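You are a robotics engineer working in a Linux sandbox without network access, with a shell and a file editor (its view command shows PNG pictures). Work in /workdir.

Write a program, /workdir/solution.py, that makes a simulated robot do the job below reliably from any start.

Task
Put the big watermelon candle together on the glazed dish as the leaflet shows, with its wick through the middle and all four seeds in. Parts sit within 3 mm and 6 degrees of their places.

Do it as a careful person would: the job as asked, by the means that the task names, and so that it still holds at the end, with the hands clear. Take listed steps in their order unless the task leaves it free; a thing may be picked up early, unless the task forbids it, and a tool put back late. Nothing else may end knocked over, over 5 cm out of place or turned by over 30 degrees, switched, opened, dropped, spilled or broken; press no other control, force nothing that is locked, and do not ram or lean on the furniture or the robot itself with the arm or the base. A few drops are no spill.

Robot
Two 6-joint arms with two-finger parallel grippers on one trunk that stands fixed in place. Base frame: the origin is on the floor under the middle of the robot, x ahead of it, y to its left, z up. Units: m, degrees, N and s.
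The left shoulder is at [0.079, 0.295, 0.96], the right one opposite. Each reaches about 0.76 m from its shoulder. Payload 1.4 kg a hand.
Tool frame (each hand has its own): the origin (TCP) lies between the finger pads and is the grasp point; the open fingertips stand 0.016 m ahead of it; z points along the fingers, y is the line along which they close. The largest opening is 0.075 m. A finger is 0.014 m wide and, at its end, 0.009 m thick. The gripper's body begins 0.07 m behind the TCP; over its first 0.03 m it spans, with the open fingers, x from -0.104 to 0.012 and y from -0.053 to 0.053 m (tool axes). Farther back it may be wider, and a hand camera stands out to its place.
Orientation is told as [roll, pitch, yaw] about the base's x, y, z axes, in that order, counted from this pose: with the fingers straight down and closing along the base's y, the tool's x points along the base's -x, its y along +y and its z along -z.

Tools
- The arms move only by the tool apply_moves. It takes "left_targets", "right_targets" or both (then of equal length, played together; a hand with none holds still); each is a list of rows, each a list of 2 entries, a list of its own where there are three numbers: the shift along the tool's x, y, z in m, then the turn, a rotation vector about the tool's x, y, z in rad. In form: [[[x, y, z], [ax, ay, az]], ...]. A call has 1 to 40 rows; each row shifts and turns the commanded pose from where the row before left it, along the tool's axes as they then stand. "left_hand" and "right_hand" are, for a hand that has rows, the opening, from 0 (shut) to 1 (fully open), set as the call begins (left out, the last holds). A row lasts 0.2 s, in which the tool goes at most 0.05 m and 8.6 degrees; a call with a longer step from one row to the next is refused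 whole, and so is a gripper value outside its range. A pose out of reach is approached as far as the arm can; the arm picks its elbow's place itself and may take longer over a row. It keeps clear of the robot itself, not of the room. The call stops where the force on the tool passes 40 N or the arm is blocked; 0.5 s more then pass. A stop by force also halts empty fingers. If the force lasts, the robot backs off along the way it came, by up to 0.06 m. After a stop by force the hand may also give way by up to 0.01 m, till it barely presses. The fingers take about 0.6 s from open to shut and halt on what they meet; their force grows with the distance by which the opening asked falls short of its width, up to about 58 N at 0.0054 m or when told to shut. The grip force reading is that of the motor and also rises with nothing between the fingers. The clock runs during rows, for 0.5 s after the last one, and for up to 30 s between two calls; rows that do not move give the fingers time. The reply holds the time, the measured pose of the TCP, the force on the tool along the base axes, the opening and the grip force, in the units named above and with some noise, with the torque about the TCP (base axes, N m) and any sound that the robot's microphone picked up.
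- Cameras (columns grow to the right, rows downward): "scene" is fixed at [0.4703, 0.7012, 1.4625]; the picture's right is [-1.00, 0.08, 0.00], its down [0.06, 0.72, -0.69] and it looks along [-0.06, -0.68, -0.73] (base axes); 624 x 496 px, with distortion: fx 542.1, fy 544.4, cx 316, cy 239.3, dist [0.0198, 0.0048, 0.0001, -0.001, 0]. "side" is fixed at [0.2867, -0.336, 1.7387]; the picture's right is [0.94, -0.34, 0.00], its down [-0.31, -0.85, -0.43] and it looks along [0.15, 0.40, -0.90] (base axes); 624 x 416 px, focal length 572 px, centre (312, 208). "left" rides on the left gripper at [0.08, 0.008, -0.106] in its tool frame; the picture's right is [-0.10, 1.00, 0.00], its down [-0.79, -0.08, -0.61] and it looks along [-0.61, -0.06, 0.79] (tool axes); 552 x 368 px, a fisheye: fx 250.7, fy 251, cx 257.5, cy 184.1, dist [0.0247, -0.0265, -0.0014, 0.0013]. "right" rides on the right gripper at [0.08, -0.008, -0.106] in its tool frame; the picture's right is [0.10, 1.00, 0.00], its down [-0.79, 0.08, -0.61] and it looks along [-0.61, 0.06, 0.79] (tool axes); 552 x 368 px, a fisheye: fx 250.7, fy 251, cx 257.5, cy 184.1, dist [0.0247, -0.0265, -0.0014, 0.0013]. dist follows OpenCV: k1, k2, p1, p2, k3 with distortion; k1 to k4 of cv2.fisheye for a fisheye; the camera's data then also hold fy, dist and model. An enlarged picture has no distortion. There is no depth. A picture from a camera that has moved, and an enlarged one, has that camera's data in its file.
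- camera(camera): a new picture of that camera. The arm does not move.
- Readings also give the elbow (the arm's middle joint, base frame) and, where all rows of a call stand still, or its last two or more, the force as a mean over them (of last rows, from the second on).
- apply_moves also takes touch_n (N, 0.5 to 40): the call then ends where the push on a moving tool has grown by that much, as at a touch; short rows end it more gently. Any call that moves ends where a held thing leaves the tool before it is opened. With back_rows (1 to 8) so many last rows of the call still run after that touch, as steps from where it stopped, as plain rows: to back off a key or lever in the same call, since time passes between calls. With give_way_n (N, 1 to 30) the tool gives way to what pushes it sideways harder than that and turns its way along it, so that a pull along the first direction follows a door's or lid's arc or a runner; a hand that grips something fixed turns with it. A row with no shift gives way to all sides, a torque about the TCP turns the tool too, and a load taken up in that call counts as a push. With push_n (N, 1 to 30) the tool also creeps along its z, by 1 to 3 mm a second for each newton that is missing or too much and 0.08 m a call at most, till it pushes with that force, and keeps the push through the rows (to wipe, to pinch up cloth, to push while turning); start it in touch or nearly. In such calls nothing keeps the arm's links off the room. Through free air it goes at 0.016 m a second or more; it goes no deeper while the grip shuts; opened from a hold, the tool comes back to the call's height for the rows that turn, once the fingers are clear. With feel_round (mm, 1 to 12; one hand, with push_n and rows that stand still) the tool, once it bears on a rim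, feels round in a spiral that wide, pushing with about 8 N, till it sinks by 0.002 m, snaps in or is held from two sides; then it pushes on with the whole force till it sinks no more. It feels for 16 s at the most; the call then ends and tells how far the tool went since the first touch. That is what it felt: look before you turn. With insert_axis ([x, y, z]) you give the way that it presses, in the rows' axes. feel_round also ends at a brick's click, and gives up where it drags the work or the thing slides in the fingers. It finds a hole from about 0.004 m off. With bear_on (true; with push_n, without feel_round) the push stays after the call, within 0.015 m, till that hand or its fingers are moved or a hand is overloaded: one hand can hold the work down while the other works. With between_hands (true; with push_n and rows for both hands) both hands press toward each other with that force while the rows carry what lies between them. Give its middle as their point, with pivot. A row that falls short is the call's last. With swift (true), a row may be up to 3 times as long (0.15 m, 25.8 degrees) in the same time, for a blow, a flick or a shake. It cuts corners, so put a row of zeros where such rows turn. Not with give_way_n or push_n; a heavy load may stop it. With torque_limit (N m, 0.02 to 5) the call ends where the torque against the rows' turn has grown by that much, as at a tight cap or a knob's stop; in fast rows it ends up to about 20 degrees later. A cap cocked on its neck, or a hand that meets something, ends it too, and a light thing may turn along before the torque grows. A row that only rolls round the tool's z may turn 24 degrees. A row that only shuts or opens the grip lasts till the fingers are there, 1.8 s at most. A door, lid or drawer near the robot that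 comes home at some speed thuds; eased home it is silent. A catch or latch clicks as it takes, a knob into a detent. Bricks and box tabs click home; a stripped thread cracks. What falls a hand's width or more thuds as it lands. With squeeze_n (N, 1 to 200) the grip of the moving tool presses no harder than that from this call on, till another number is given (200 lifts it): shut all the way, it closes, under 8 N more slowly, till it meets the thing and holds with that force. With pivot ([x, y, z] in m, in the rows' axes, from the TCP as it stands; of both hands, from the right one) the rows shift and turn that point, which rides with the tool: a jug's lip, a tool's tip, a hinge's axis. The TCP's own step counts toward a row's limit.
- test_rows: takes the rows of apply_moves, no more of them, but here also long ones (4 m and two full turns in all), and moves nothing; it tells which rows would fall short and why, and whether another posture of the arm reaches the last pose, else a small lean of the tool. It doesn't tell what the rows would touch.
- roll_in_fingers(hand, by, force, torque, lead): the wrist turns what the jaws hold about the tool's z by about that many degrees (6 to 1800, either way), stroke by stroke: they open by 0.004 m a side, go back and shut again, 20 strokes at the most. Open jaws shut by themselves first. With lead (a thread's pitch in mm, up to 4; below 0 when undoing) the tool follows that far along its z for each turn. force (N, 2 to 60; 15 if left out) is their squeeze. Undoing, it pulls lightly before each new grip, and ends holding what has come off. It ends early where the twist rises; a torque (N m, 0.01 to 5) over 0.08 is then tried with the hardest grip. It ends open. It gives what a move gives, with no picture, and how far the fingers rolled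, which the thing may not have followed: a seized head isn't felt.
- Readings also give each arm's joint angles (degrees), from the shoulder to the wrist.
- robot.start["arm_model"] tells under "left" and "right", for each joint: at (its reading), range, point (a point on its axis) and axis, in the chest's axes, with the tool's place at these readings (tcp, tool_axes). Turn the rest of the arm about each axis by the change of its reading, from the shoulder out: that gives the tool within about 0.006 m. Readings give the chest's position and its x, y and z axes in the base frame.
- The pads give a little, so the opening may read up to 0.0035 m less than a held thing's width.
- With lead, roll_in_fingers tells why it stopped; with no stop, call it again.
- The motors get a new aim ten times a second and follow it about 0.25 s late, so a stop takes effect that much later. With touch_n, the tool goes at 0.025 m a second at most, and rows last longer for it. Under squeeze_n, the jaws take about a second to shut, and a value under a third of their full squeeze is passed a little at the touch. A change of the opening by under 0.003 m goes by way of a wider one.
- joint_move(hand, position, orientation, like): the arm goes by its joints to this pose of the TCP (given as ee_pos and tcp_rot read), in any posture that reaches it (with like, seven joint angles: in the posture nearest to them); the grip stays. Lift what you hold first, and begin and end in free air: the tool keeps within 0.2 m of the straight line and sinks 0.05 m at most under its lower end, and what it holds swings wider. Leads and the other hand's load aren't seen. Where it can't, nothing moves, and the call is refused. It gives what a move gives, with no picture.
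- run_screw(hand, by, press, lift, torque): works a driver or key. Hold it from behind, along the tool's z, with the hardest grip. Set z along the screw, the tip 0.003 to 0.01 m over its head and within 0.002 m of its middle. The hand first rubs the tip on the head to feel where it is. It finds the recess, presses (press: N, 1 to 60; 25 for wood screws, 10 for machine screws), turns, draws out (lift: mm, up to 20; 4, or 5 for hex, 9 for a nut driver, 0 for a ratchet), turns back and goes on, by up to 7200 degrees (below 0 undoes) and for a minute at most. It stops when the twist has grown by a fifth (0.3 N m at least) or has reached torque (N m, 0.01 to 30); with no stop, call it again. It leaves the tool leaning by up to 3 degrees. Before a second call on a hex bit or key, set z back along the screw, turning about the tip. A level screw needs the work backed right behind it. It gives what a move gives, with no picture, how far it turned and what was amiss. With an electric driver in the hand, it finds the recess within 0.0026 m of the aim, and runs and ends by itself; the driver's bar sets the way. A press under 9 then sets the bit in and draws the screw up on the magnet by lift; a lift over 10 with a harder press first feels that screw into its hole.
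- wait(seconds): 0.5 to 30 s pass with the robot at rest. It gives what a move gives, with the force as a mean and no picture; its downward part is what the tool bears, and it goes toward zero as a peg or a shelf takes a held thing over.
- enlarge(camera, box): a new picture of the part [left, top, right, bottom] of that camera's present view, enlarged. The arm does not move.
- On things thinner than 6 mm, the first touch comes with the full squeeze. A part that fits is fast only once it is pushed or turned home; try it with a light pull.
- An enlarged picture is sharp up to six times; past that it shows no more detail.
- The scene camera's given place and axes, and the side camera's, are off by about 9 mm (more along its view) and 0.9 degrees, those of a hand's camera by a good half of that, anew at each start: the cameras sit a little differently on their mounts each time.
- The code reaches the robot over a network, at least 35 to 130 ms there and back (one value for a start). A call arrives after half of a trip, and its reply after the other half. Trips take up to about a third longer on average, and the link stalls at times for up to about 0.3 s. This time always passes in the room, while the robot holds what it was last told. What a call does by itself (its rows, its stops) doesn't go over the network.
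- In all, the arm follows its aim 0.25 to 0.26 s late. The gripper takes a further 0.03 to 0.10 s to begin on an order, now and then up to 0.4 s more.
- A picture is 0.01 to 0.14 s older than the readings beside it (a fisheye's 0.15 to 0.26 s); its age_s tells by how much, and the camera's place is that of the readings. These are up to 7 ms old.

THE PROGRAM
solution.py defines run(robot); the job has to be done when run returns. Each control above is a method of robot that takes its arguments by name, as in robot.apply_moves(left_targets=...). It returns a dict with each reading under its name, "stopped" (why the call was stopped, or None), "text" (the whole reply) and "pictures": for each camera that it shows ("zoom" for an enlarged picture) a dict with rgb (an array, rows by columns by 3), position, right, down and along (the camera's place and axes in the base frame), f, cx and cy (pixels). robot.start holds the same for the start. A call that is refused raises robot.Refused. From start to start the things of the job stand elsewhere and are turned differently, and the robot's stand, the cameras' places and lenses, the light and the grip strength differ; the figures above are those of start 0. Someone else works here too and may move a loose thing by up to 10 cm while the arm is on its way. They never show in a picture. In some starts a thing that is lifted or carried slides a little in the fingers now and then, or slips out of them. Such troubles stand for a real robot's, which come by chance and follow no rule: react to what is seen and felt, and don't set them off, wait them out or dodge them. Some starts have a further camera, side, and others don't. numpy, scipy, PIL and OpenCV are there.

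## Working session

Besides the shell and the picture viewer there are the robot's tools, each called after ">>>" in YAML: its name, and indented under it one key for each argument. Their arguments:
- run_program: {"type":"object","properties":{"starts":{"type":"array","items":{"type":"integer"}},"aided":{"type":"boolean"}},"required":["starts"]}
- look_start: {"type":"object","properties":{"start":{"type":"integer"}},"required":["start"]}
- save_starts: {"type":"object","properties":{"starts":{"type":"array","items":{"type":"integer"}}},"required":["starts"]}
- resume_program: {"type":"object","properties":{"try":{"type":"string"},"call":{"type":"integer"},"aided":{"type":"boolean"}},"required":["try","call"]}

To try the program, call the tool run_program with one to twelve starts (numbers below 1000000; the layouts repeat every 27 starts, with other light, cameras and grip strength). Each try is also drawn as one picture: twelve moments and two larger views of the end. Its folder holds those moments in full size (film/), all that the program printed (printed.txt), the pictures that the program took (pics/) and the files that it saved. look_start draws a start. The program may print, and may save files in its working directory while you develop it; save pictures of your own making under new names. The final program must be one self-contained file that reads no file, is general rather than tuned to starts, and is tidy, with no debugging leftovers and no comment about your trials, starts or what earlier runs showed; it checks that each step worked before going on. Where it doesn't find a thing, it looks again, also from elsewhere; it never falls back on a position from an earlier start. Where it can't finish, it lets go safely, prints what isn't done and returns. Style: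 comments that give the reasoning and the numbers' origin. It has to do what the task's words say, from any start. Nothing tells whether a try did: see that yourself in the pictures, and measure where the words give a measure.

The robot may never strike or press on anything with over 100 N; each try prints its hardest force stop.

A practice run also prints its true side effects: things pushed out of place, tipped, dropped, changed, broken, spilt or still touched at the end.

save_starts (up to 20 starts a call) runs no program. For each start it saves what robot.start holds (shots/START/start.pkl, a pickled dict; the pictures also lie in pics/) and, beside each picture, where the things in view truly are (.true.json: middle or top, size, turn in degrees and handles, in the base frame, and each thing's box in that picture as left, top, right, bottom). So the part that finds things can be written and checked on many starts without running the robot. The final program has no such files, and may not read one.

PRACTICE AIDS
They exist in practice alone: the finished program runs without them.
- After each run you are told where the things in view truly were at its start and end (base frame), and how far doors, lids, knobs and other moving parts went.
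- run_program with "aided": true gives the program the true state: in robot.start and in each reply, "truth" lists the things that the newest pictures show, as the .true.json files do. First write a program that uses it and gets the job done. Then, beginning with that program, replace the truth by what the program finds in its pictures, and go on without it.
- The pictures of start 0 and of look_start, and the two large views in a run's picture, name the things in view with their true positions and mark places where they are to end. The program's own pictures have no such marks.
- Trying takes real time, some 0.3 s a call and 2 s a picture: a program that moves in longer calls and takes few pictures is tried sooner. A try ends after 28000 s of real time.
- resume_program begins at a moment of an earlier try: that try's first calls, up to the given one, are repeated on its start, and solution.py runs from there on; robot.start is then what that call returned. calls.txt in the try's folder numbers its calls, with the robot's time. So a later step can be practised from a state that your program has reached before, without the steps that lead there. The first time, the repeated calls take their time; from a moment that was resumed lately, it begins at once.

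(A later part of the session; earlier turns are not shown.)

```bash
cd /workdir; cat src/c_shapes.py src/e_room.py
```

```text
# ---------------------------------------------------------------------------------------------
# Shapes. Sizes were measured on enlarged pictures; tables are in millimetres.
# ---------------------------------------------------------------------------------------------

TABLE_TOP, BOARD_TOP = 0.730, 0.739
# The following are counted from the middle of the board's top; the board is square to the robot.
BOARD_HALF = np.array([0.155, 0.350])
DISH_ON_BOARD = np.array([-0.050, 0.0, 0.0])
RACK_SOLID = box((-0.066, -0.034), (-0.307, -0.127), (0.0, 0.005))
RACK_HOLES = box((-0.050,), (-0.150, -0.195, -0.240, -0.285), (0.0,))  # tips toward the robot
TABLE_NEAR, TABLE_RIGHT, TABLE_LEFT = -0.183, -0.610, 0.415  # a wall stands at the right end
LEAFLET_FOOT, LEAFLET_HALF, LEAFLET_SLOPE = 0.195, 0.28, 60 * DEG  # the half includes its play
LEAFLET_LIP = 0.010  # its face would meet the table so far in front of where the wood is seen to end

# One finger's outline as the hand's camera sees it (tool axes, y from the pad outward): down its
# back to the tip, across the tip, and up the front edge of the pad.
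FINGER_LINE = np.array([[5.9, 19.9, -40.1], [6.0, 8.2, -12.5], [5.8, 7.6, -9.9], [5.7, 3.0, 15.8],
                        [6.2, 1.9, 16.0], [5.3, 0, 16.1], [-6.2, 0, 15.9], [-29.7, 0, -15.2]]) * MM
# Cuts through a finger from the tip up: z, its front and back x, and its thickness.
FINGER_CUTS = np.array([[16.1, -6.2, 6.1, 3.0], [-11, -26.5, 6.1, 7.8], [-35, -54, 6.3, 18.4],
                        [-52, -102, 6.4, 26], [-66, -102, 6.5, 32]]) * MM
# What a finger touches things with is bulkier: a stack of blocks, as felt on a table's edge.
# For each, the z of its end, its front x and its thickness.
FINGER_BLOCKS = np.array([[16, -7, 9], [4, -32, 11], [-14, -54, 19], [-35, -62, 26], [-48, -102, 32]]) * MM
FINGER_TIP, TIP_HALF_WIDTH = 16 * MM, 7 * MM
TIPS = (0, 0, FINGER_TIP)
GRIPPER_BODY = box((-0.104, 0.012), (-0.053, 0.053), (-0.100, -0.070))


def lowest_tip(tool):
    return carry(tool, box((-TIP_HALF_WIDTH, TIP_HALF_WIDTH), (0,), (FINGER_TIP,)))[:, 2].min()


def finger_edges(eye):
    """The edges of the fully open fingers."""
    edges = []
    for side in (1, -1):
        line = (FINGER_LINE + [0, MAX_OPENING / 2, 0]) * [1, side, 1]
        inside = np.array([0.006, side * MAX_OPENING / 2, -0.02])
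        edges.append(Edge(line[:6], inside - [0, side * 2 * MM, 0], "dark", 0.7 * MM, False))
        edges.append(Edge(line[5:], inside + [0, side * 10 * MM, 0], "dark", 1.5 * MM, False))
    return edges


def gripper_solids(opening):
    """Convex pieces of the gripper that stand in the camera's view."""
    cuts = [box((front, back), (opening / 2, opening / 2 + thick), (z,))
            for z, front, back, thick in FINGER_CUTS]
    return [GRIPPER_BODY] + [np.vstack(cuts[i:i + 2]) * [1, side, 1]
                             for i in range(len(cuts) - 1) for side in (1, -1)]


def finger_balls():
    """Balls along the ends of a finger's blocks: x, y from the pad, z and the radius.

    On the two blocks that come close to things they are mere points, to keep the corners.
    """
    balls = []
    for (end, front, thickness), radius in zip(FINGER_BLOCKS, np.array([0, 0, 4, 6, 8]) * MM):
        first, last = front + radius, TIP_HALF_WIDTH - radius
        balls += [(x, y, end - radius, radius) for y in (radius, thickness - radius)
                  for x in np.linspace(first, last, 2 + int((last - first) / (7.5 * MM + 2 * radius)))]
    return np.array(balls)


FINGER_BALLS = finger_balls()
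# The gripper's body, its camera and the wrist.
HAND_BALLS = np.array([(x, y, -86, 25) for x in (-88, -60, -32, -4) for y in (-38, 0, 38)] + [
    (87, 0, -118, 28), (40, 0, -115, 25), (-44, 0, -130, 48), (-44, 0, -185, 55)]) * MM


def gripper_balls(opening):
    """The middles and radii of balls that cover the hand."""
    finger = FINGER_BALLS + [0, opening / 2, 0, 0]
    balls = np.vstack([finger, finger * [1, -1, 1, 1], HAND_BALLS])
    return balls[:, :3], balls[:, 3]


def lathe(profile):
    return np.vstack([circle(radius * MM, height * MM) for height, radius in profile])


def ring(radius, height, material, spacing=2.5 * MM):
    return Edge(circle(radius * MM, height * MM), [0, 0, height * MM], material, spacing)


class Shape:
    """A part's form in its own frame, whose origin is the middle of its underside.

    The fingertips reach 'depth' under its top: a little less than it will stand out of the
    candle, so that they stay clear when it goes in. 'seat' is the height of its underside in
    the part that it goes on.
    """

    is_round = True
    lean = 0.0
    fallen = ()               # the attitudes in which it can lie on its side
    notches = range(-20, 21)  # the pitches to its axis at which it can be held, in PITCH_STEPs

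    def __init__(self, name, material, solid, depth=0.0, seat=0.0):
        self.name, self.material, self.solid = name, material, solid
        self.depth, self.seat = depth * MM, seat * MM
        self.height, self.radius = solid[:, 2].max(), length(solid[:, :2]).max()
        self.middle = np.array([0, 0, self.height / 2])

    def edges(self, eye):
        return [outline(self.solid, eye, self.material, self.radius / 14)]

    def grips(self, closing):
        """Where fingers that close along this way across the axis hold it, and how wide it is."""
        return [(np.zeros(3), 2 * self.radius)]

    def lying_tilt(self, pose):
        """The tilt at which it is laid down after it was found fallen at the pose."""
        return tilt_of(pose)


class Shell(Shape):
    """A bowl too wide for the gripper, so it is held by the rim.

    Where the wall slopes inside, the bowl droops till that side lies nearly flat on the pad. So
    the fingers lean as much from the start.
    """

    notches = range(8)  # beyond these, the inner finger's step or its back would meet the rim

    def __init__(self, name, material, profile, hollow, lean, depth, seat):
        super().__init__(name, material, lathe(profile), depth, seat)
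        self.hollow = hollow * MM  # the inner radius where the fingertip bears on the wall
        self.lean = lean * DEG

    def grips(self, closing):
        return [(side * closing * (self.radius + self.hollow) / 2, self.radius - self.hollow)
                for side in (1, -1)]


class Pith(Shell):
    fallen = (spin("y", 72.6 * DEG),)  # on its cone

    def edges(self, eye):
        """Its flank is nearly as grey as the board, so the edges of its rim are used as well."""
        if eye[2] < self.height + 0.01:
            return super().edges(eye)
        near_rim = ring(35.5, 48, "pale")
        near_rim.only(np.sum(near_rim.outward * unit(eye - near_rim.points), 1) > 0.2)
        return super().edges(eye) + [near_rim, ring(30.7, 48, "pale").around_hollow()]


def mirrored(half, height):
    """A closed outline from the corners on its +y side."""
    half = np.array([(x, y, height) for x, y in half])
    return np.vstack([half, half[::-1] * [1, -1, 1]]) * MM


class Heart(Shape):
    POCKET = mirrored([(9.7, 1.6), (19.7, 5.4), (23.8, 5.4), (27.0, 2.2)], 53.5)
    POCKET_RADIUS = 18.35 * MM
    fallen = (spin("y", 74.7 * DEG),)  # on its cone

    def pocket_edges(self):
        return [Edge(self.POCKET, self.POCKET.mean(0), "lit red", 1.5 * MM).around_hollow()
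                .moved(spin("z", k * math.pi / 2)) for k in range(4)]


class Wick(Shape):
    STICK, DISC = 1.25 * MM, 9 * MM  # radii

    def edges(self, eye):
        stick = outline(lathe([(8, 1.25), (68, 1.25)]), eye, "pale", 2 * MM)
        return [ring(8.8, 0.6, "pale", 1.2 * MM), stick.only(stick.points[:, 2] > 0.012)]

    def grips(self, closing):
        return [(np.zeros(3), 2 * self.STICK)]

    def lying_tilt(self, pose):
        return math.pi / 2 + math.asin((self.DISC - self.STICK) / self.height)


class Seed(Shape):
    """A drop-shaped prism; x points to its tip, and it has two parallel flats behind its middle."""

    is_round = False
    FLATS = np.array([-2.8 * MM, 0, 0])
    # On a long flank, a flat, a bevel or its end, by the bearings of these faces.
    fallen = tuple(spin("y", 90 * DEG) @ spin("z", -face * DEG) for face in (69.4, 90, 135, 180))

    def edges(self, eye):
        """Seen from its tip, the glossy flanks mirror the ground: only its cap and tip are dark."""
        view = unit(eye - self.middle)
        pieces = [self.solid]
        if view[0] > 0.2 and 0.36 * view[0] + 0.93 * abs(view[1]) < 0.33:  # along a flank's normal
            pieces = [self.solid[self.solid[:, 2] > 14 * MM], self.solid[self.solid[:, 0] > 6 * MM]]
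        return [outline(points, eye, "dark", 0.5 * MM) for points in pieces]

    def grips(self, closing):
        across = self.solid @ closing
        middle = self.FLATS if abs(closing[1]) > 0.95 else closing * (across.max() + across.min()) / 2
        return [(middle, np.ptp(across))]


SEED_FLANK = np.array([(7.0, 0.56), (-1.6, 3.95), (-5.05, 3.95), (-7.3, 1.6)])
SEED_FACE = 0.78 * SEED_FLANK  # inside the chamfer

DISH = Shape("dish", "teal", lathe([(1, 60), (19.5, 78), (21, 75)]))
RIND = Shell("rind", "green", [(0, 28.2), (4, 31.5), (8, 35.4), (13, 38.4), (18, 40.7), (24, 43),
                               (30, 44), (36, 45), (43, 45), (44, 44)], 35.8, 12, 7, 9.5)
PITH = Pith("pith", "pale", [(0, 25.3), (35.7, 36.5), (47, 36.5), (48, 35.7)], 30.4, 0, 8, 7.0)
WICK = Wick("wick", "pale", lathe([(0, 9), (0.6, 9), (68, 1.25)]), 14, 6.0)
HEART = Heart("heart", "red", lathe([(0, 19.2), (34, 28.5), (52.6, 28.5), (53.5, 27.7)]), 9.5, 6.5)
SEED = Seed("seed", "dark", np.vstack([mirrored(SEED_FACE, 0), mirrored(SEED_FLANK, 1.4),
                                       mirrored(SEED_FLANK, 14.6), mirrored(SEED_FACE, 16)]), 9.5, 47.0)


def leaflet_edges(eye):
    """Where the table's wood ends at the leaflet's foot."""
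    return [Edge([[0, -0.15, 0], [0, 0.15, 0]], [-1.0, 0, 0], "wood", 5 * MM, False)]


def board_edges(eye):
    """The landmarks for the calibration: the board's rim and the rack on it."""
    edges = []
    half = BOARD_HALF - 0.5 * MM  # the top edge is eased
    for axis, side in itertools.product((0, 1), (1, -1)):
        ends = np.zeros((2, 3))
        ends[:, axis] = side * half[axis]
        ends[:, 1 - axis] = np.array([1, -1]) * (half[1 - axis] - 0.02)  # short of the corners
        edges.append(Edge(ends, np.zeros(3), "grey", 7 * MM, False))
    return edges + [outline(RACK_SOLID, eye, "wood", 8 * MM)]
# ---------------------------------------------------------------------------------------------
# What stands where
# ---------------------------------------------------------------------------------------------

PARKING = {hand: shift(0.28, 0.38 * side, 1.0) @ tool_turn(0, 8 * DEG) for hand, side in SIDE.items()}


class Part:
    def __init__(self, shape, pose):
        self.shape, self.pose = shape, pose
        self.base = None      # the part that it sits on, once it is in the candle
        self.checked = False  # whether the pose has been measured, not only spotted
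        self.lost = False     # whether it is no longer at the pose
        self.pockets_known = False
        self.seen_from = []   # the camera's pose when it was last recognised

    @property
    def solid(self):
        return carry(self.pose, self.shape.solid)

    @property
    def middle(self):
        return carry(self.pose, self.shape.middle)

    @property
    def top(self):
        return self.solid[:, 2].max()

    def agrees_with(self, pose):
        """Whether its outline would be the same at the pose, up to the cameras' errors."""
        here, there = self.solid, carry(pose, self.shape.solid)
        step = there.mean(0) - here.mean(0)
        return (length(step) < 5 * MM
                and length(here[:, None] + step - there).min(1).max() < 0.3 * self.shape.radius)

    def is_in(self, other):
        return self.base is not None and (self.base is other or self.base.is_in(other))

    def is_under(self, other):
        """Whether the other part's middle is within this one's girth."""
        return length(other.middle[:2] - self.middle[:2]) < self.shape.radius

    def posts(self):
        """Upright cylinders that cover it: x, y, radius and top."""
        shape = self.shape
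        radius = 2 * MM if shape is WICK else shape.radius
        if self.lost:  # anywhere within the 10 cm by which it may have been moved
            return [(*self.middle[:2], radius + 0.1, BOARD_TOP + max(shape.height, 2 * radius))]
        if is_upright(self.pose):
            return [(*carry(self.pose, [0, 0, shape.height])[:2], radius, self.top)]
        axis = carry(self.pose, np.linspace([0, 0, 0], [0, 0, shape.height], 7))
        return [(x, y, radius, min(z + radius, self.top)) for x, y, z in axis]


def is_upright(pose):
    """A part across the board's edge leans by some degrees; one that has fallen, by far more."""
    return tilt_of(pose) < 15 * DEG


def beyond(sideways, upward):
    """The distance to a block, from those to its side and its top; below zero inside."""
    return (np.hypot(np.maximum(sideways, 0), np.maximum(upward, 0))
            + np.minimum(np.maximum(sideways, upward), 0))


class Room:
    def __init__(self, board):
        self.board = board                            # the middle of the board's top
        self.leaflet = shift(*board + [LEAFLET_FOOT, 0, TABLE_TOP - BOARD_TOP])  # its foot's line
        self.dish = Part(DISH, shift(*board + DISH_ON_BOARD))
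        self.parts = [self.dish]

    def level_at(self, points):
        """The height of the board or the table under the points."""
        on_board = (np.abs(points[..., :2] - self.board[:2]) < BOARD_HALF).all(-1)
        return np.where(on_board, BOARD_TOP, TABLE_TOP)

    def over_ground(self, tool):
        return lowest_tip(tool) - self.level_at(carry(tool, TIPS))

    def can_stand_at(self, point, play):
        """Whether the ground is at the point's height somewhere within the play round it."""
        near = point + box((-play, play), (-play, play), (0,))
        return (np.abs(self.level_at(near) - point[2]) < 4 * MM).any()

    def posts(self, but=None, lost=True):
        return np.array([post for part in self.parts if part is not but and (lost or not part.lost)
                         for post in part.posts()])

    def round_about(self, part, *shapes):
        """The other parts of these shapes within whose girth this one is."""
        return [other for other in self.parts if other is not part and not other.lost
                and other.shape in shapes and other.is_under(part)]

    def move(self, part, pose):
        """Puts a part at a new pose on the map, along with what sits in it."""
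        step = shift(*gap(part.pose, pose)[:2])
        for other in self.parts:
            if other.is_in(part) or part.shape is HEART and other.shape is WICK and other.base:
                other.pose = step @ other.pose
        part.pose = pose

    def off_rack(self, points):
        corners = RACK_SOLID[:, :2] + self.board[:2]
        return np.maximum(corners.min(0) - points[..., :2], points[..., :2] - corners.max(0)).max(-1)

    def board_before(self, point, eye):
        """The piece of the board that may hide a point beside it from the eye, if there is one."""
        point, eye = point[:2] - self.board[:2], eye[:2] - self.board[:2]
        if not ((np.abs(point) > BOARD_HALF) & (eye * np.sign(point) < BOARD_HALF)).any():
            return []
        xs, ys = np.clip(point + [[-0.04], [0.04]], -BOARD_HALF, BOARD_HALF).T
        return [box(xs, ys, (0,)) + self.board]

    def bright_lines(self):
        """Solids round the furniture's edges that shine like a wick."""
        (x, y), thin = BOARD_HALF, np.array([-2.5, 2.5]) * MM
        rim = [box(side * x + thin, (low, low + y / 2), thin) for side in (1, -1)
               for low in np.arange(-2, 2) * y / 2]
        rim += [box((-x, x), side * y + thin, thin) for side in (1, -1)]
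        foot = [box((-LEAFLET_LIP, 0.002), (low, low + 0.14), (0, 0.008)) for low in np.arange(-2, 2) * 0.14]
        return ([solid + self.board for solid in rim + [RACK_SOLID]]
                + [carry(self.leaflet, solid) for solid in foot])

    def clearance(self, points, posts):
        """Each point's distance to the furniture and the posts."""
        local, z = points - self.board, points[:, 2]
        x, y, up = carry(inverse(self.leaflet), points).T
        off_leaflet = np.maximum(up * math.cos(LEAFLET_SLOPE)
                                 - (x + LEAFLET_LIP) * math.sin(LEAFLET_SLOPE),
                                 np.abs(y) - LEAFLET_HALF)
        off_posts = beyond(length(points[:, None, :2] - posts[:, :2]) - posts[:, 2],
                           z[:, None] - posts[:, 3])
        return np.minimum.reduce([
            beyond(np.maximum(TABLE_NEAR - local[:, 0], local[:, 1] - TABLE_LEFT), z - TABLE_TOP),
            beyond((np.abs(local[:, :2]) - BOARD_HALF).max(1), local[:, 2]),
            beyond(self.off_rack(points), local[:, 2] - RACK_SOLID[:, 2].max()), off_leaflet,
            local[:, 1] - TABLE_RIGHT, off_posts.min(1)])

    def free_places(self, part):
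        """Well spread places on the board with room for the part and the fingers round it."""
        reach = part.shape.radius if is_upright(part.pose) else part.shape.height / 2 + 0.01
        limit = BOARD_HALF - reach - 0.012
        places = box(*(np.arange(-half, half, 0.012) for half in limit), (0,)) + self.board
        posts = self.posts(but=part)
        room = np.minimum((length(places[:, None, :2] - posts[:, :2]) - posts[:, 2]).min(1),
                          self.off_rack(places) + 0.01)
        places = places[room > reach + 0.024]
        far = [length(places[:, :2] - arm_root(hand)[:2]) for hand in SIDE]
        # Some that both arms reach, and some at each arm's best distance.
        chosen = []
        for cost, count in ((np.maximum(*far), 4), (abs(far[0] - 0.38), 2), (abs(far[1] - 0.38), 2)):
            cost = cost + 0.1 * length(places - part.middle)
            for _ in range(count):
                apart = [i for i in np.argsort(cost)
                         if all(length(places[i] - other) > 0.05 for other in chosen)]
                chosen += [places[i] for i in apart[:1]]
        return chosen
```

```bash
cd /workdir; cat src/h_eyes.py src/i_hands.py
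```

```text
# ---------------------------------------------------------------------------------------------
# Measuring with the hands' cameras
# ---------------------------------------------------------------------------------------------

RECOGNISED = 0.68  # a support that a model seldom gets from anything but its part


def covariance_along(frame, spread):
    turn = np.kron(np.eye(2), frame[:3, :3])
    return turn @ np.diag(np.square(spread)) @ turn.T


class Eyes:
    def __init__(self, room):
        self.room = room

    # Calibration

    def find_mount(self, arm):
        """The open fingers show how the camera sits on the hand."""
        tips = np.vstack([FINGER_LINE * [1, side, 1] + [0, side * MAX_OPENING / 2, 0]
                          for side in (1, -1)])[[1, 4, 7, 9, 12, 15]]
        picture = arm.zoom(carry(arm.tool, tips), 8 * MM, masked=False)
        picture.pose = arm.calibration.mount
        fit = Fit([picture], finger_edges, np.eye(4), spread_of(4, 4, 0.4), 12 * MM)
        if fit.support > 0.6:
            arm.calibration.mount = inverse(fit.pose) @ arm.calibration.mount
        return fit.support > 0.6

    def find_grey(self, arm, picture):
        """Takes the board's colour as the measure for this camera's colours."""
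        pixels = picture.pixels(level_grid((-0.12, 0.12), (-0.3, 0.3), 0, 0.01) + self.room.board)
        grey = np.median(sample(picture.colours, pixels[picture.sees(pixels)]), 0)
        arm.grey, picture.colours = arm.grey * grey, picture.colours / grey.astype(np.float32)

    def take_bearings(self, arm, picture, links):
        """Finds the camera from the landmarks in a wide picture, and calibrates the arm by it."""
        room, calibration = self.room, arm.calibration
        picture.pose = calibration.tool(links) @ calibration.mount
        doubt = calibration.doubt(links)
        # The landmarks are moved in place of the camera, in a frame that has it at its origin.
        frame = shift(*picture.eye)

        def edges(eye):
            return [edge.moved(inverse(frame) @ pose)
                    for pose, edges_of in ((room.dish.pose, DISH.edges), (shift(*room.board), board_edges))
                    for edge in edges_of(carry(inverse(pose) @ frame, eye))]

        guesses = [frame]
        if not calibration.sights:
            # Readings may be off by 6 degrees. Start from the likeliest pose that brings the dish
            # to where it is seen, and from others along the three ways that then stay most open.
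            dish = spot_dish(picture)
            if dish is None:
                return False
            known, seen = room.dish.middle - picture.eye, unit(dish - picture.eye)
            across = np.linalg.svd(seen[None])[2][1:]
            slopes = np.hstack([across, np.cross(known, across)])
            gain = doubt @ slopes.T @ np.linalg.inv(slopes @ doubt @ slopes.T + np.eye(2) * 1e-5)
            likeliest = -gain @ across @ known
            variances, ways = np.linalg.eigh((doubt - gain @ slopes @ doubt)[3:, 3:])
            guesses = [nudged(frame, likeliest)] + [
                nudged(frame, likeliest + side * np.append(np.cross(known, turn), turn))
                for turn in (ways * np.sqrt(variances)).T for side in (1.4, -1.4)]
        # Three standard deviations of the camera's turn, at the usual 0.3 m, and some more.
        reach = min(0.03, 0.9 * math.sqrt(np.trace(doubt[3:, 3:])) + 3 * MM)
        view = picture.without([part.solid for part in room.parts if part is not room.dish])
        fit = max((Fit([view], edges, guess, doubt, reach) for guess in guesses), key=support_of)
        if fit.seen < 40 or fit.support < (0.6 if calibration.sights else 0.7):
            return False
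        picture.pose = frame @ inverse(fit.pose) @ picture.pose
        calibration.add(links, picture.pose, fit.information)
        return True

    def follow_dish(self, picture):
        """If a wide picture shows that the dish has been pushed, puts it there on the map."""
        dish = self.room.dish
        if unit(picture.eye - dish.middle)[2] < 0.65:  # a flatter view can err by a centimetre
            return
        fit = self.fit(dish, picture, self.at_rest(dish, 3), 5 * MM)
        place = spot_dish(picture) if fit.seen >= 50 and fit.support < 0.5 else None
        if place is not None:
            fit = self.fit(dish, picture, self.at_rest(dish, 8), 15 * MM, shift(*place[:2], BOARD_TOP))
        # Up to 3.5 mm may be the camera's own error.
        if fit.seen >= 50 and fit.support > 0.75 and length(gap(dish.pose, fit.pose)[:2]) > 3.5 * MM:
            self.room.move(dish, shift(*fit.pose[:2, 3], BOARD_TOP))

    def find_leaflet(self, pictures):
        """Where its foot runs decides how near to it a part can be taken."""
        room = self.room
        nearest = sorted(pictures, key=lambda picture: length(picture.eye - room.leaflet[:3, 3]))
        fit = Fit([self.unhidden(picture, room.dish) for picture in nearest[:8]], leaflet_edges,
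                  room.leaflet, np.array([12 * MM] + [1e-5] * 4 + [2 * DEG]), 22 * MM)
        # If it is not made out, it is taken to be as near as it may be.
        room.leaflet = fit.pose if fit.support > 0.5 else shift(x=-0.02) @ room.leaflet

    # Parts

    def unhidden(self, picture, part):
        """The picture without the things that may stand in front of this part."""
        dish = self.room.dish
        solids = self.room.board_before(part.middle, picture.eye) if part.pose[2, 3] < BOARD_TOP else []
        for other in self.room.parts:
            if other is part or other.lost or part.is_in(other):
                continue
            if (other is dish or part.shape is WICK) and other.is_under(part):
                continue
            solid = other.solid
            if other.base is not None:  # only what stands out of its base
                solid[:, 2] = np.maximum(solid[:, 2], other.base.top)
            nearer = length(other.middle - picture.eye) < length(part.middle - picture.eye)
            if (part is dish or solid[:, 2].min() > part.middle[2]
                    or nearer and other.top > part.pose[2, 3] + 8 * MM):
                solids.append(solid)
        return picture.without(solids)

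    def share_in_view(self, part, camera):
        """About how much of a part's height a camera sees over the board's edge."""
        solid, eye = part.solid, camera[:3, 3]
        crossing = solid + (eye - solid) * np.maximum(0, BOARD_TOP - solid[:, 2:]) / (eye[2] - solid[:, 2:])
        return 1 - np.mean((solid[:, 2] < BOARD_TOP - 1 * MM) & (self.room.level_at(crossing) == BOARD_TOP))

    def fit(self, part, picture, spread, reach, guess=None):
        """Fits a part to a picture, starting from where it is believed to be."""
        shape, guess = part.shape, part.pose if guess is None else guess
        cover = -math.inf  # the height up to which it is sunk in something
        bowls = []
        if shape is WICK:
            cover = max([other.top for other in self.room.round_about(part, HEART)], default=cover)
            bowls = self.room.round_about(part, PITH)
        elif part.base is not None:
            cover = part.base.top
        elif shape is SEED and is_upright(guess) and self.room.off_rack(guess[:3, 3]) < 0:
            cover = BOARD_TOP + RACK_SOLID[:, 2].max()

        def in_sight(points):
            free = points[:, 2] > cover + 1.5 * MM
            for bowl in bowls:  # what is down in it is seen only through its mouth
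                depth = np.maximum(0, bowl.top - points[:, 2:])
                crossing = points + (picture.eye - points) * depth / (picture.eye[2] - points[:, 2:])
                free &= (depth[:, 0] == 0) | (length(crossing[:, :2] - bowl.pose[:2, 3]) < PITH.hollow - 1.5 * MM)
            return free

        def edges(eye):
            found = shape.edges(eye) + (shape.pocket_edges() if part.pockets_known else [])
            found = [edge.only(in_sight(carry(guess, edge.points))) for edge in found]
            return [edge for edge in found if len(edge.points)]

        return Fit([self.unhidden(picture, part)], edges, guess, spread, reach)

    def fit_again(self, part, picture, spread, reach):
        """The same with further tries from nearby, in case it catches on a shadow's edge."""
        fit = self.fit(part, picture, spread, reach)
        for x, y in ((0, 0), (1, 0), (0, 1), (-1, 0), (0, -1)):
            if fit.support < 0.72:
                guess = shift(x * reach / 3, y * reach / 3) @ part.pose
                fit = max(fit, self.fit(part, picture, spread, reach / 2, guess), key=support_of)
        return fit

    @staticmethod
    def at_rest(part, across, turn=6.0):
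        """How far a part that stands or lies may be from where it is believed to be."""
        upright = is_upright(part.pose)
        if upright and part.shape.is_round and not part.pockets_known:
            turn = 0.01  # nothing shows it
        return np.append(spread_of(across, 0.6, 0.5 if upright else 1.2)[:5], turn * DEG)

    def _guesses(self, part, eye):
        """The ways in which a spotted part may stand or lie; the usual ones come first."""
        shape, place = part.shape, part.middle
        if shape is WICK and not is_upright(part.pose):
            return [[part.pose @ shift(z=along * MM) for along in (0, -5, 5)]]
        # Near the board's edge it may be on the other level, along the same line of sight.
        level = place[2] = self.room.level_at(place)
        other = place + (eye - part.middle) * (TABLE_TOP + BOARD_TOP - 2 * level) / (eye - part.middle)[2]
        places = [place] + [other] * int(self.room.can_stand_at(other, 6 * MM))
        turns = [spin("z", heading) for heading in HEADINGS[::2]]
        attitudes = [turns[:1 if shape.is_round else None]] + [
            [turn @ attitude for turn in turns] for attitude in shape.fallen]
        return [[standing_at(place, turn, shape) for place in places for turn in each]
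                for each in attitudes]

    def _best_guess(self, part, picture):
        for hole in self.room.board + RACK_HOLES:
            if part.shape is SEED and length((hole - part.middle)[:2]) < 0.011:
                # A wider search would catch on the dark hole's outline.
                part.pose = shift(*hole) @ spin("z", math.pi)
                return self.fit_again(part, picture, self.at_rest(part, 1.5, 3), 2.5 * MM)
        fits = []
        for rank, guesses in enumerate(self._guesses(part, picture.eye)):
            for part.pose in guesses:
                fit = self.fit(part, picture, self.at_rest(part, 8, 15),
                               min(0.025, 3 * MM + 0.4 * part.shape.radius))
                part.pose = fit.pose
                grounded = self.room.can_stand_at(np.append(part.middle[:2], part.solid[:, 2].min()), 3 * MM)
                fit.support = (fit.seen >= 30) * fit.support - 0.04 * min(rank, 2) - 0.1 * (not grounded)
                fits.append(fit)
            if max(map(support_of, fits)) > 0.85:
                break
        return max(fits, key=support_of)

    def recognise(self, part, picture, enough=RECOGNISED):
        """Measures how a spotted part stands or lies. Gives the fit's support, or 0 if it is not there."""
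        shape, spotted = part.shape, part.pose
        part.pockets_known = False
        best = self._best_guess(part, picture)
        if 0.3 < best.support < 0.93:  # from a truer place, a guess that was lost may do better
            part.pose = best.pose
            best = max(best, self._best_guess(part, picture), key=support_of)
        if shape is SEED and best.support < 0.8:  # it may be farther off than a fit reaches
            part.pose = shift(*self._darkest_near(part, spotted, picture)) @ spotted
            best = max(best, self._best_guess(part, picture), key=support_of)
        part.pose = best.pose
        found = best.support > enough and not any(
            other is not part and other.checked and not other.lost and other.shape is shape
            and length(other.middle - part.middle) < 6 * MM for other in self.room.parts)
        if found and shape is SEED:
            found = self._is_dark_all_over(part, self.unhidden(picture, part))
        if found and shape is SEED and not is_upright(part.pose) and part.pose[0, 2] > 0:
            # Its ends are alike, and a hand best stands it up by the one toward the robot.
            part.pose = part.pose @ shift(z=shape.height) @ spin("x", math.pi)
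        if found and shape is HEART and is_upright(part.pose):
            self.find_pockets(part, picture)
        part.pose, part.checked = part.pose if found else spotted, found
        return found * best.support

    def _darkest_near(self, seed, pose, picture):
        """The level shift from a seed's pose to where the picture looks most like one."""
        shifts = level_grid((-0.03, 0.03), (-0.03, 0.03), 0, 1 * MM)
        score = votes([self.unhidden(picture, seed)], MARKS[SEED][0], shifts + carry(pose, SEED.middle))
        return shifts.reshape(-1, 3)[(score - 10 * length(shifts)).argmax()]

    @staticmethod
    def _is_dark_all_over(seed, picture):
        """The rack's holes have much of a seed's outline, but only their middles are dark."""
        inside, near, far = (picture.silhouette(seed.solid, margin * MM * picture.scale_at(seed.middle))
                             > picture.hidden for margin in (0, 1.5, 4))
        light, around = picture.colours.max(-1), far & ~near
        return (inside.any() and around.any()
                and np.percentile(light[inside], 85) < 0.85 * np.percentile(light[around], 70))

    def find_pockets(self, heart, picture):
        """Turns the heart's pose so that its four pockets lie where the picture is darkest."""
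        picture = self.unhidden(picture, heart)
        points = np.stack([circle(radius * MM, HEART.height) for radius in (17, 19, 21, 23)])
        pixels = picture.pixels(carry(heart.pose, points))
        red, seen = sample(picture.colours, pixels)[..., 0], picture.sees(pixels)
        if seen.mean() > 0.5:
            waves = np.exp(4j * np.arctan2(points[..., 1], points[..., 0]))[seen]
            heart.pose = heart.pose @ spin("z", np.angle(np.sum((red[seen].mean() - red[seen]) * waves)) / 4)
            heart.pockets_known = True

    @staticmethod
    def is_askew(seed, picture):
        """Whether the fingers have turned a seed till one of its long flanks lies on a pad."""
        spread = covariance_along(seed.pose, [1 * MM, 0.4 * MM, 0.5 * MM, 0.5 * DEG, 1 * DEG, 1 * DEG])
        poses = [seed.pose @ shift(*SEED.FLATS) @ spin("z", turn * DEG) @ shift(*-SEED.FLATS)
                 for turn in (0, 21.5, -21.5)]
        square, *turned = (Fit([picture], SEED.edges, pose, spread, 1.5 * MM).support for pose in poses)
        return max(turned) > max(square, 0.72)

    @staticmethod
    def seed_shift(seed, picture):
        """How far a seed held by its flats is seen from where it is believed to be, or None.
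< truncated lines 265-310 >
...se.pose @ seat
        fit = self.fit(part, picture, self.at_rest(part, 2, 4) * flat, 4 * MM)
        # The wick's place shows only by its disc, unless it stands in the heart's hole.
        enough = 75 if part.shape is WICK and not self.room.round_about(part, HEART) else 8
        return fit if fit.support > 0.65 and fit.seen >= enough else None

    def is_gone(self, part, picture):
        """Whether a wide picture has a good view of a standing part's place, and shows it empty."""
        mark, place = MARKS[part.shape][0], part.pose[:3, 3]
        picture = self.unhidden(picture, part)
        half, ray = mark.beside[-1][1] * MM + 0.004, part.middle - picture.eye
        grid = level_grid((-half, half), (-half, half), mark.height * MM, half / 20) + place
        if (not is_upright(part.pose) or length(ray) > 0.33 or ray[2] > -0.7 * length(ray)
                or picture.sees(picture.pixels(grid)).mean() < 0.75):
            return False
        return votes([picture], mark, grid)[16:25, 16:25].max() < 0.1


# ---------------------------------------------------------------------------------------------
# Taking and putting
# ---------------------------------------------------------------------------------------------

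PADS = shift(z=12.5 * MM)  # where the pads bear on a part
SQUEEZE = {RIND: 25, PITH: 25, WICK: 10, HEART: 25, SEED: 30}
# How far off its aim a part may land, in mm. The heart's funnel will centre the wick.
LANDING = {RIND: 0.9, PITH: 0.9, WICK: 2.0, HEART: 0.9}


class Hands:
    def __init__(self, room, arms, eyes):
        self.room, self.arms, self.eyes = room, arms, eyes

    def go(self, arm, goal):
        """Takes an arm to a pose in free air; the other arm first gets out of its way."""
        for other in self.arms:
            if other is not arm:
                self.park(other)
        self._travel(arm, goal)

    def park(self, arm):
        if not is_parked(arm):
            self._travel(arm, PARKING[arm.hand])

    def _travel(self, arm, goal):
        for q in Planner(self.room, self.arms, arm.held).route(arm, goal, arm.opening):
            arm.glide(q)

    def look(self, arm):
        """A wide picture. It renews the calibration here, and shows if anything has been moved."""
        picture = arm.look()
        self.eyes.take_bearings(arm, picture, arm.links)
        self.eyes.follow_dish(picture)
        for part in self.room.parts[1:]:
            if part.base is None and not part.lost and self.eyes.is_gone(part, picture):
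                part.lost = True
        return picture

    def views(self, point, distance, count, *tried):
        """Brings a hand's camera to look at the point from one side after another."""
        for arm, tool in Planner(self.room, self.arms).viewpoints(point, distance, count, tried):
            if arm.opening < MAX_OPENING - 5 * MM:
                arm.open_to(MAX_OPENING)
            self.go(arm, tool)
            yield arm

    # Taking

    def _refit(self, part, picture, spread, reach, enough=0.55):
        """Measures again a part that is at rest."""
        fit = self.eyes.fit_again(part, picture, spread, reach)
        if fit.support < enough:
            part.checked = False
            raise Trouble(f"the {part.shape.name} is not where it was seen")
        return fit

    def _close_in(self, part, hold):
        """Brings the open fingers round a part, aiming by pictures from over it and from there."""
        arm, eyes = hold.arm, self.eyes
        grounded = self.room.over_ground(part.pose @ hold.grip) < 2 * MM

        def aim():
            tool = part.pose @ hold.grip
            return raised(tool, grounded * (1 * MM - self.room.over_ground(tool)))

        rise = part.top + HOVER - lowest_tip(aim())
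        self.go(arm, raised(aim(), rise))
        self.look(arm)
        for other in self.room.parts:
            if other.lost:
                raise Trouble(f"the {other.shape.name} is no longer where it was")
        # From so low a hand, the board may hide too much of the part to measure it better.
        in_view = eyes.share_in_view(part, arm.camera) > 0.45
        if in_view:
            fit = self._refit(part, arm.zoom(part.solid, 8 * MM), eyes.at_rest(part, 4), 5 * MM)
            part.pose = fit.pose
        if Planner(self.room, self.arms, part).clearance(arm, aim(), hold.opening) < -1.5 * MM:
            raise Trouble(f"the fingers have no room round the {part.shape.name} as it is now seen")
        arm.settle(raised(aim(), rise), TIPS, within(3, 8, 3))
        arm.settle(aim(), TIPS, within(2.2, 3 if grounded else 1.5, 2.5))
        if in_view:
            doubt = fit.covariance + np.diag(spread_of(0.6, 0.3, 0.2) ** 2)  # as the hand has moved
            # In the hand's shadow, fewer of its edges show.
            part.pose = self._refit(part, arm.zoom(part.solid, 6 * MM), doubt, 2.5 * MM, 0.4).pose
            arm.settle(aim(), TIPS, within(2.7, 3 if grounded else 1.8, 3))
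        if grounded:
            arm.sink_till_borne(0.8 * DEG, 2)

    def take(self, part, hold):
        arm = hold.arm
        arm.take_aim()
        arm.open_to(hold.opening)
        part.checked = False  # should the grip fail, it is looked at anew
        self._close_in(part, hold)
        arm.open_to(0, SQUEEZE[part.shape])
        # The pads give by up to 3.5 mm.
        if not max(0.4 * MM, hold.width - 4.5 * MM) < arm.opening < hold.width + 3 * MM:
            raise Trouble(f"the fingers shut to {arm.opening / MM:.1f} mm on the {part.shape.name}")
        # The pads centre and square the part; along them it stays as it was seen.
        off = gap(PADS, inverse(arm.tool) @ part.pose @ hold.grip @ PADS) * [1, 0, 1, 0, 1, 0]
        arm.held, arm.in_hand = part, nudged(PADS, off) @ inverse(hold.grip @ PADS)
        arm.empty_below = max(0.3 * MM, 0.4 * arm.opening)
        # Straight up till it is out of whatever it stood in.
        around = [other.top for other in self.room.round_about(part, DISH, RIND, PITH, WICK, HEART)]
        part.base = None
        arm.rise(max(0.02, max(around, default=0) + 0.01 - part.solid[:, 2].min()))
        if hold.exact:
            self._check_held(arm, arm.zoom(carry(arm.tool @ arm.in_hand, part.shape.solid), 8 * MM), True)

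    def _check_held(self, arm, picture, jolted):
        """Measures how the part lies in the fingers, in which it may slide and swing."""
        part = arm.held
        part.pose = arm.tool @ arm.in_hand
        if part.shape is SEED:
            part.pose = shift(*self._seed_slide(part, picture, jolted)) @ part.pose
        else:
            part.pose = self._fit_held(arm, picture)
        arm.in_hand = inverse(arm.tool) @ part.pose

    def _seed_slide(self, seed, picture, jolted):
        """The grip or a touch may shift a seed by a millimetre; otherwise it can only slide down."""
        if jolted and self.eyes.is_askew(seed, picture):
            raise Trouble("the seed has turned in the fingers")
        seen = self.eyes.seed_shift(seed, picture)
        if seen is None:
            return np.zeros(3)
        if length(seen) > (1.5 if jolted else 0.8) * MM and seen[2] < 0:
            return -UP * length(seen) / max(0.4, -unit(seen)[2])
        if length(seen) > 2.5 * MM:
            raise Trouble("the seed sits askew in the fingers")
        return seen * jolted

    def _fit_held(self, arm, picture):
        part = arm.held
        # It slides along the pads and swings about them, a rim also across them. The wick's
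        # little disc tells its distance too poorly to show a slide.
        pads = arm.tool @ PADS
        slide = 0.1 * MM if part.shape is WICK else 1.5 * MM
        spread = covariance_along(pads, [slide, 0.5 * MM, slide, 2.5 * DEG, 3 * DEG, 1.5 * DEG])
        lever = np.eye(6)
        lever[:3, 3:] = np.cross(np.eye(3), part.pose[:3, 3] - pads[:3, 3]).T
        spread = lever @ spread @ lever.T
        fit = self.eyes.fit(part, picture, spread, 4 * MM)
        if fit.support < 0.7:  # it may have slid much farther than it usually does
            wide = self.eyes.fit(part, picture, 16 * spread, 10 * MM)
            fit = wide if wide.support > max(0.65, fit.support + 0.05) else fit
        if fit.support < 0.4:
            raise Trouble(f"the {part.shape.name} is not in the fingers as it was")
        return fit.pose

    # Putting

    def _line_up(self, arm, end, height, base, seat, jolted):
        """Holds the part over its seat on the base, and gives where one picture shows that to be."""
        part, foot = arm.held, arm.in_hand[:3, 3]
        arm.settle(raised(end, height) @ inverse(arm.in_hand), foot, within(2.5, 3, 2.5))
        part.pose = arm.tool @ arm.in_hand
        picture = arm.zoom(np.vstack([part.solid, base.solid]), 3 * MM)
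        self._check_held(arm, picture, jolted)
        end = self._refit(base, picture, self.eyes.at_rest(base, 3), 4 * MM).pose @ seat
        if part.shape is not SEED:
            arm.settle(raised(end, height) @ inverse(arm.in_hand), foot, within(1.2, 3, 2))
        return end

    @staticmethod
    def _swing_in(arm, end):
        """Sets a seed well into its pocket, to drop the rest; gives how far over the end it is.

        The pocket has less play than the joints scatter. So the seed is first brought, by as
        many steps as it takes, onto the arc along which the shoulder alone will swing it in.
        """
        def height():
            return gap(end, arm.tool @ arm.in_hand)[2]

        # The arc is slanted. It crosses the pocket's axis where the chamfers end, 1.7 mm down,
        # and is begun 4 mm over the heart.
        q = arm.joints(raised(end, 4.8 * MM) @ inverse(arm.in_hand))
        way = jacobian(lambda q: arm.calibration.tool(q) @ arm.in_hand, q)[:3, 1]
        arm.settle(arm.calibration.tool(q + 5.7 * MM / way[2] * SHOULDER), arm.in_hand[:3, 3],
                   within(0.55, 2.2, 2.5, way), tries=16)
        for _ in range(2):
            if height() > 3.3 * MM:
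                arm.sink(max(arm.RUN_UP, (2.0 * MM - height()) / way[2]))
        return height()

    @staticmethod
    def _lower(arm, end, allowed):
        """Lowers the part till it bears; gives how far over the end it then is.

        The forces read are too rough to feel so light a touch. But the joints are soft: when the
        part bears, the hand stays behind its command. The last two millimetres are left to the
        shoulder alone, as other joints would go on after the touch and drag the part.
        """
        def miss(turn=0.0):
            return gap(end, arm.calibration.tool(arm.links + turn * SHOULDER) @ arm.in_hand)[:3]

        def reaches(goal):
            arm.step(goal, arm.in_hand[:3, 3], within(0.5, 1.5, 1.5), free=False)
            return gap(goal, arm.tool)[2] < 6 * MM

        goal = end @ inverse(arm.in_hand)
        for height in np.array([40, 12]) * MM:
            if miss()[2] > height + 8 * MM and not reaches(raised(goal, height)):
                return miss()[2]
        for tries_left in (3, 2, 1, 0):
            if not reaches(arm.calibration.tool(arm.joints(goal) - 0.3 * DEG * SHOULDER)):
                return miss()[2]
            way = miss(DEG) - miss()
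            landing = miss() - way * miss()[2] / way[2]
            if not tries_left or length(landing) < allowed * (1.6 - 0.2 * tries_left):
                break
            reaches(raised(goal, 10 * MM))  # the joints scatter, so another go may land better
        arm.sink_till_borne(1.1 * DEG, 4)
        return miss()[2]

    def put(self, arm, end, rise, base):
        """Puts the part into the candle, coming down by the rise."""
        part, seat = arm.held, inverse(base.pose) @ end
        self.go(arm, raised(end, rise) @ inverse(arm.in_hand))
        slid = 0.0
        for along in (0, 0.7, -0.7):  # a picture leaves a seed's place along the pads so far open
            end = self._line_up(arm, end, rise, base, seat, jolted=along != 0)
            if part.shape is SEED:
                short = self._swing_in(arm, raised(end, slid) @ shift(x=along * MM))
                # If it seems to bear over the heart's top, it has slid down in the fingers.
                slid = np.clip(slid + short - (HEART.height - SEED.seat), slid, 2 * MM)
            else:
                short = self._lower(arm, end, LANDING[part.shape] * MM)
            print("  short", round(short / MM, 1), gap(end, arm.tool @ arm.in_hand) / spread_of(1, 1, 1))
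            # Whatever a part can catch on is 5 mm or more over its seat; the wick may have slid.
            if short < (12 if part.shape is WICK else 3.7) * MM:
                part.base = base
                self.let_go(arm, base.pose @ seat)
                return
            arm.rise(rise - gap(end, arm.tool @ arm.in_hand)[2])
        raise Trouble(f"the {part.shape.name} stops {short / MM:.0f} mm short of its place")

    def centre(self, heart):
        """Shuts the fingers round the dish's axis, which slides the heart there, and lets go.

        The pith and the rind are drawn along as far as they are off by more than their play.
        """
        off = gap(self.room.dish.pose, heart.pose)[:3] * [1, 1, 0]
        centred = shift(*-off) @ heart.pose
        holds = Planner(self.room, self.arms, heart).holds(HEART, centred, True, unit(off))
        if not holds:
            raise Trouble("the fingers have no room round the heart")
        arm, tool = holds[0].arm, centred @ holds[0].grip
        top = max(part.top for part in self.room.parts if part.base)
        rise = top + HOVER - lowest_tip(tool)
        arm.take_aim()
        arm.open_to(holds[0].opening)
        self.go(arm, raised(tool, rise))
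        picture = arm.zoom(np.vstack([heart.solid, self.room.dish.solid]), 3 * MM)
        if not self.eyes.seated_fit(heart, picture):
            raise Trouble("the heart is not where it was seen")
        tool = arm.camera @ inverse(picture.pose) @ tool  # the dish has shown where the hand truly is
        arm.settle(raised(tool, rise), TIPS, within(3, 8, 3))
        arm.settle(tool, TIPS, within(0.7, 1.5, 2))
        arm.open_to(0, SQUEEZE[HEART] / 2)
        self.room.move(heart, centred)
        self.withdraw(arm, top)

    def put_down(self, arm, end):
        part = arm.held
        self.go(arm, raised(end, HOVER) @ inverse(arm.in_hand))
        arm.settle(raised(end, HOVER) @ inverse(arm.in_hand), arm.in_hand[:3, 3], within(4, 4, 2.5))
        self._lower(arm, end, 5 * MM)
        self.let_go(arm, end)

    def let_go(self, arm, pose):
        part, arm.held = arm.held, None
        part.pose, part.checked = pose, False
        self.withdraw(arm, part.top)

    def withdraw(self, arm, top):
        """Opens the fingers a little, and rises till they are over the height."""
        arm.open_to(arm.opening + 2 * LET_GO + 1 * MM)
        for _ in range(3):
            if lowest_tip(arm.tool) < top + HOVER / 2:
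                arm.rise(top + HOVER - lowest_tip(arm.tool))
```

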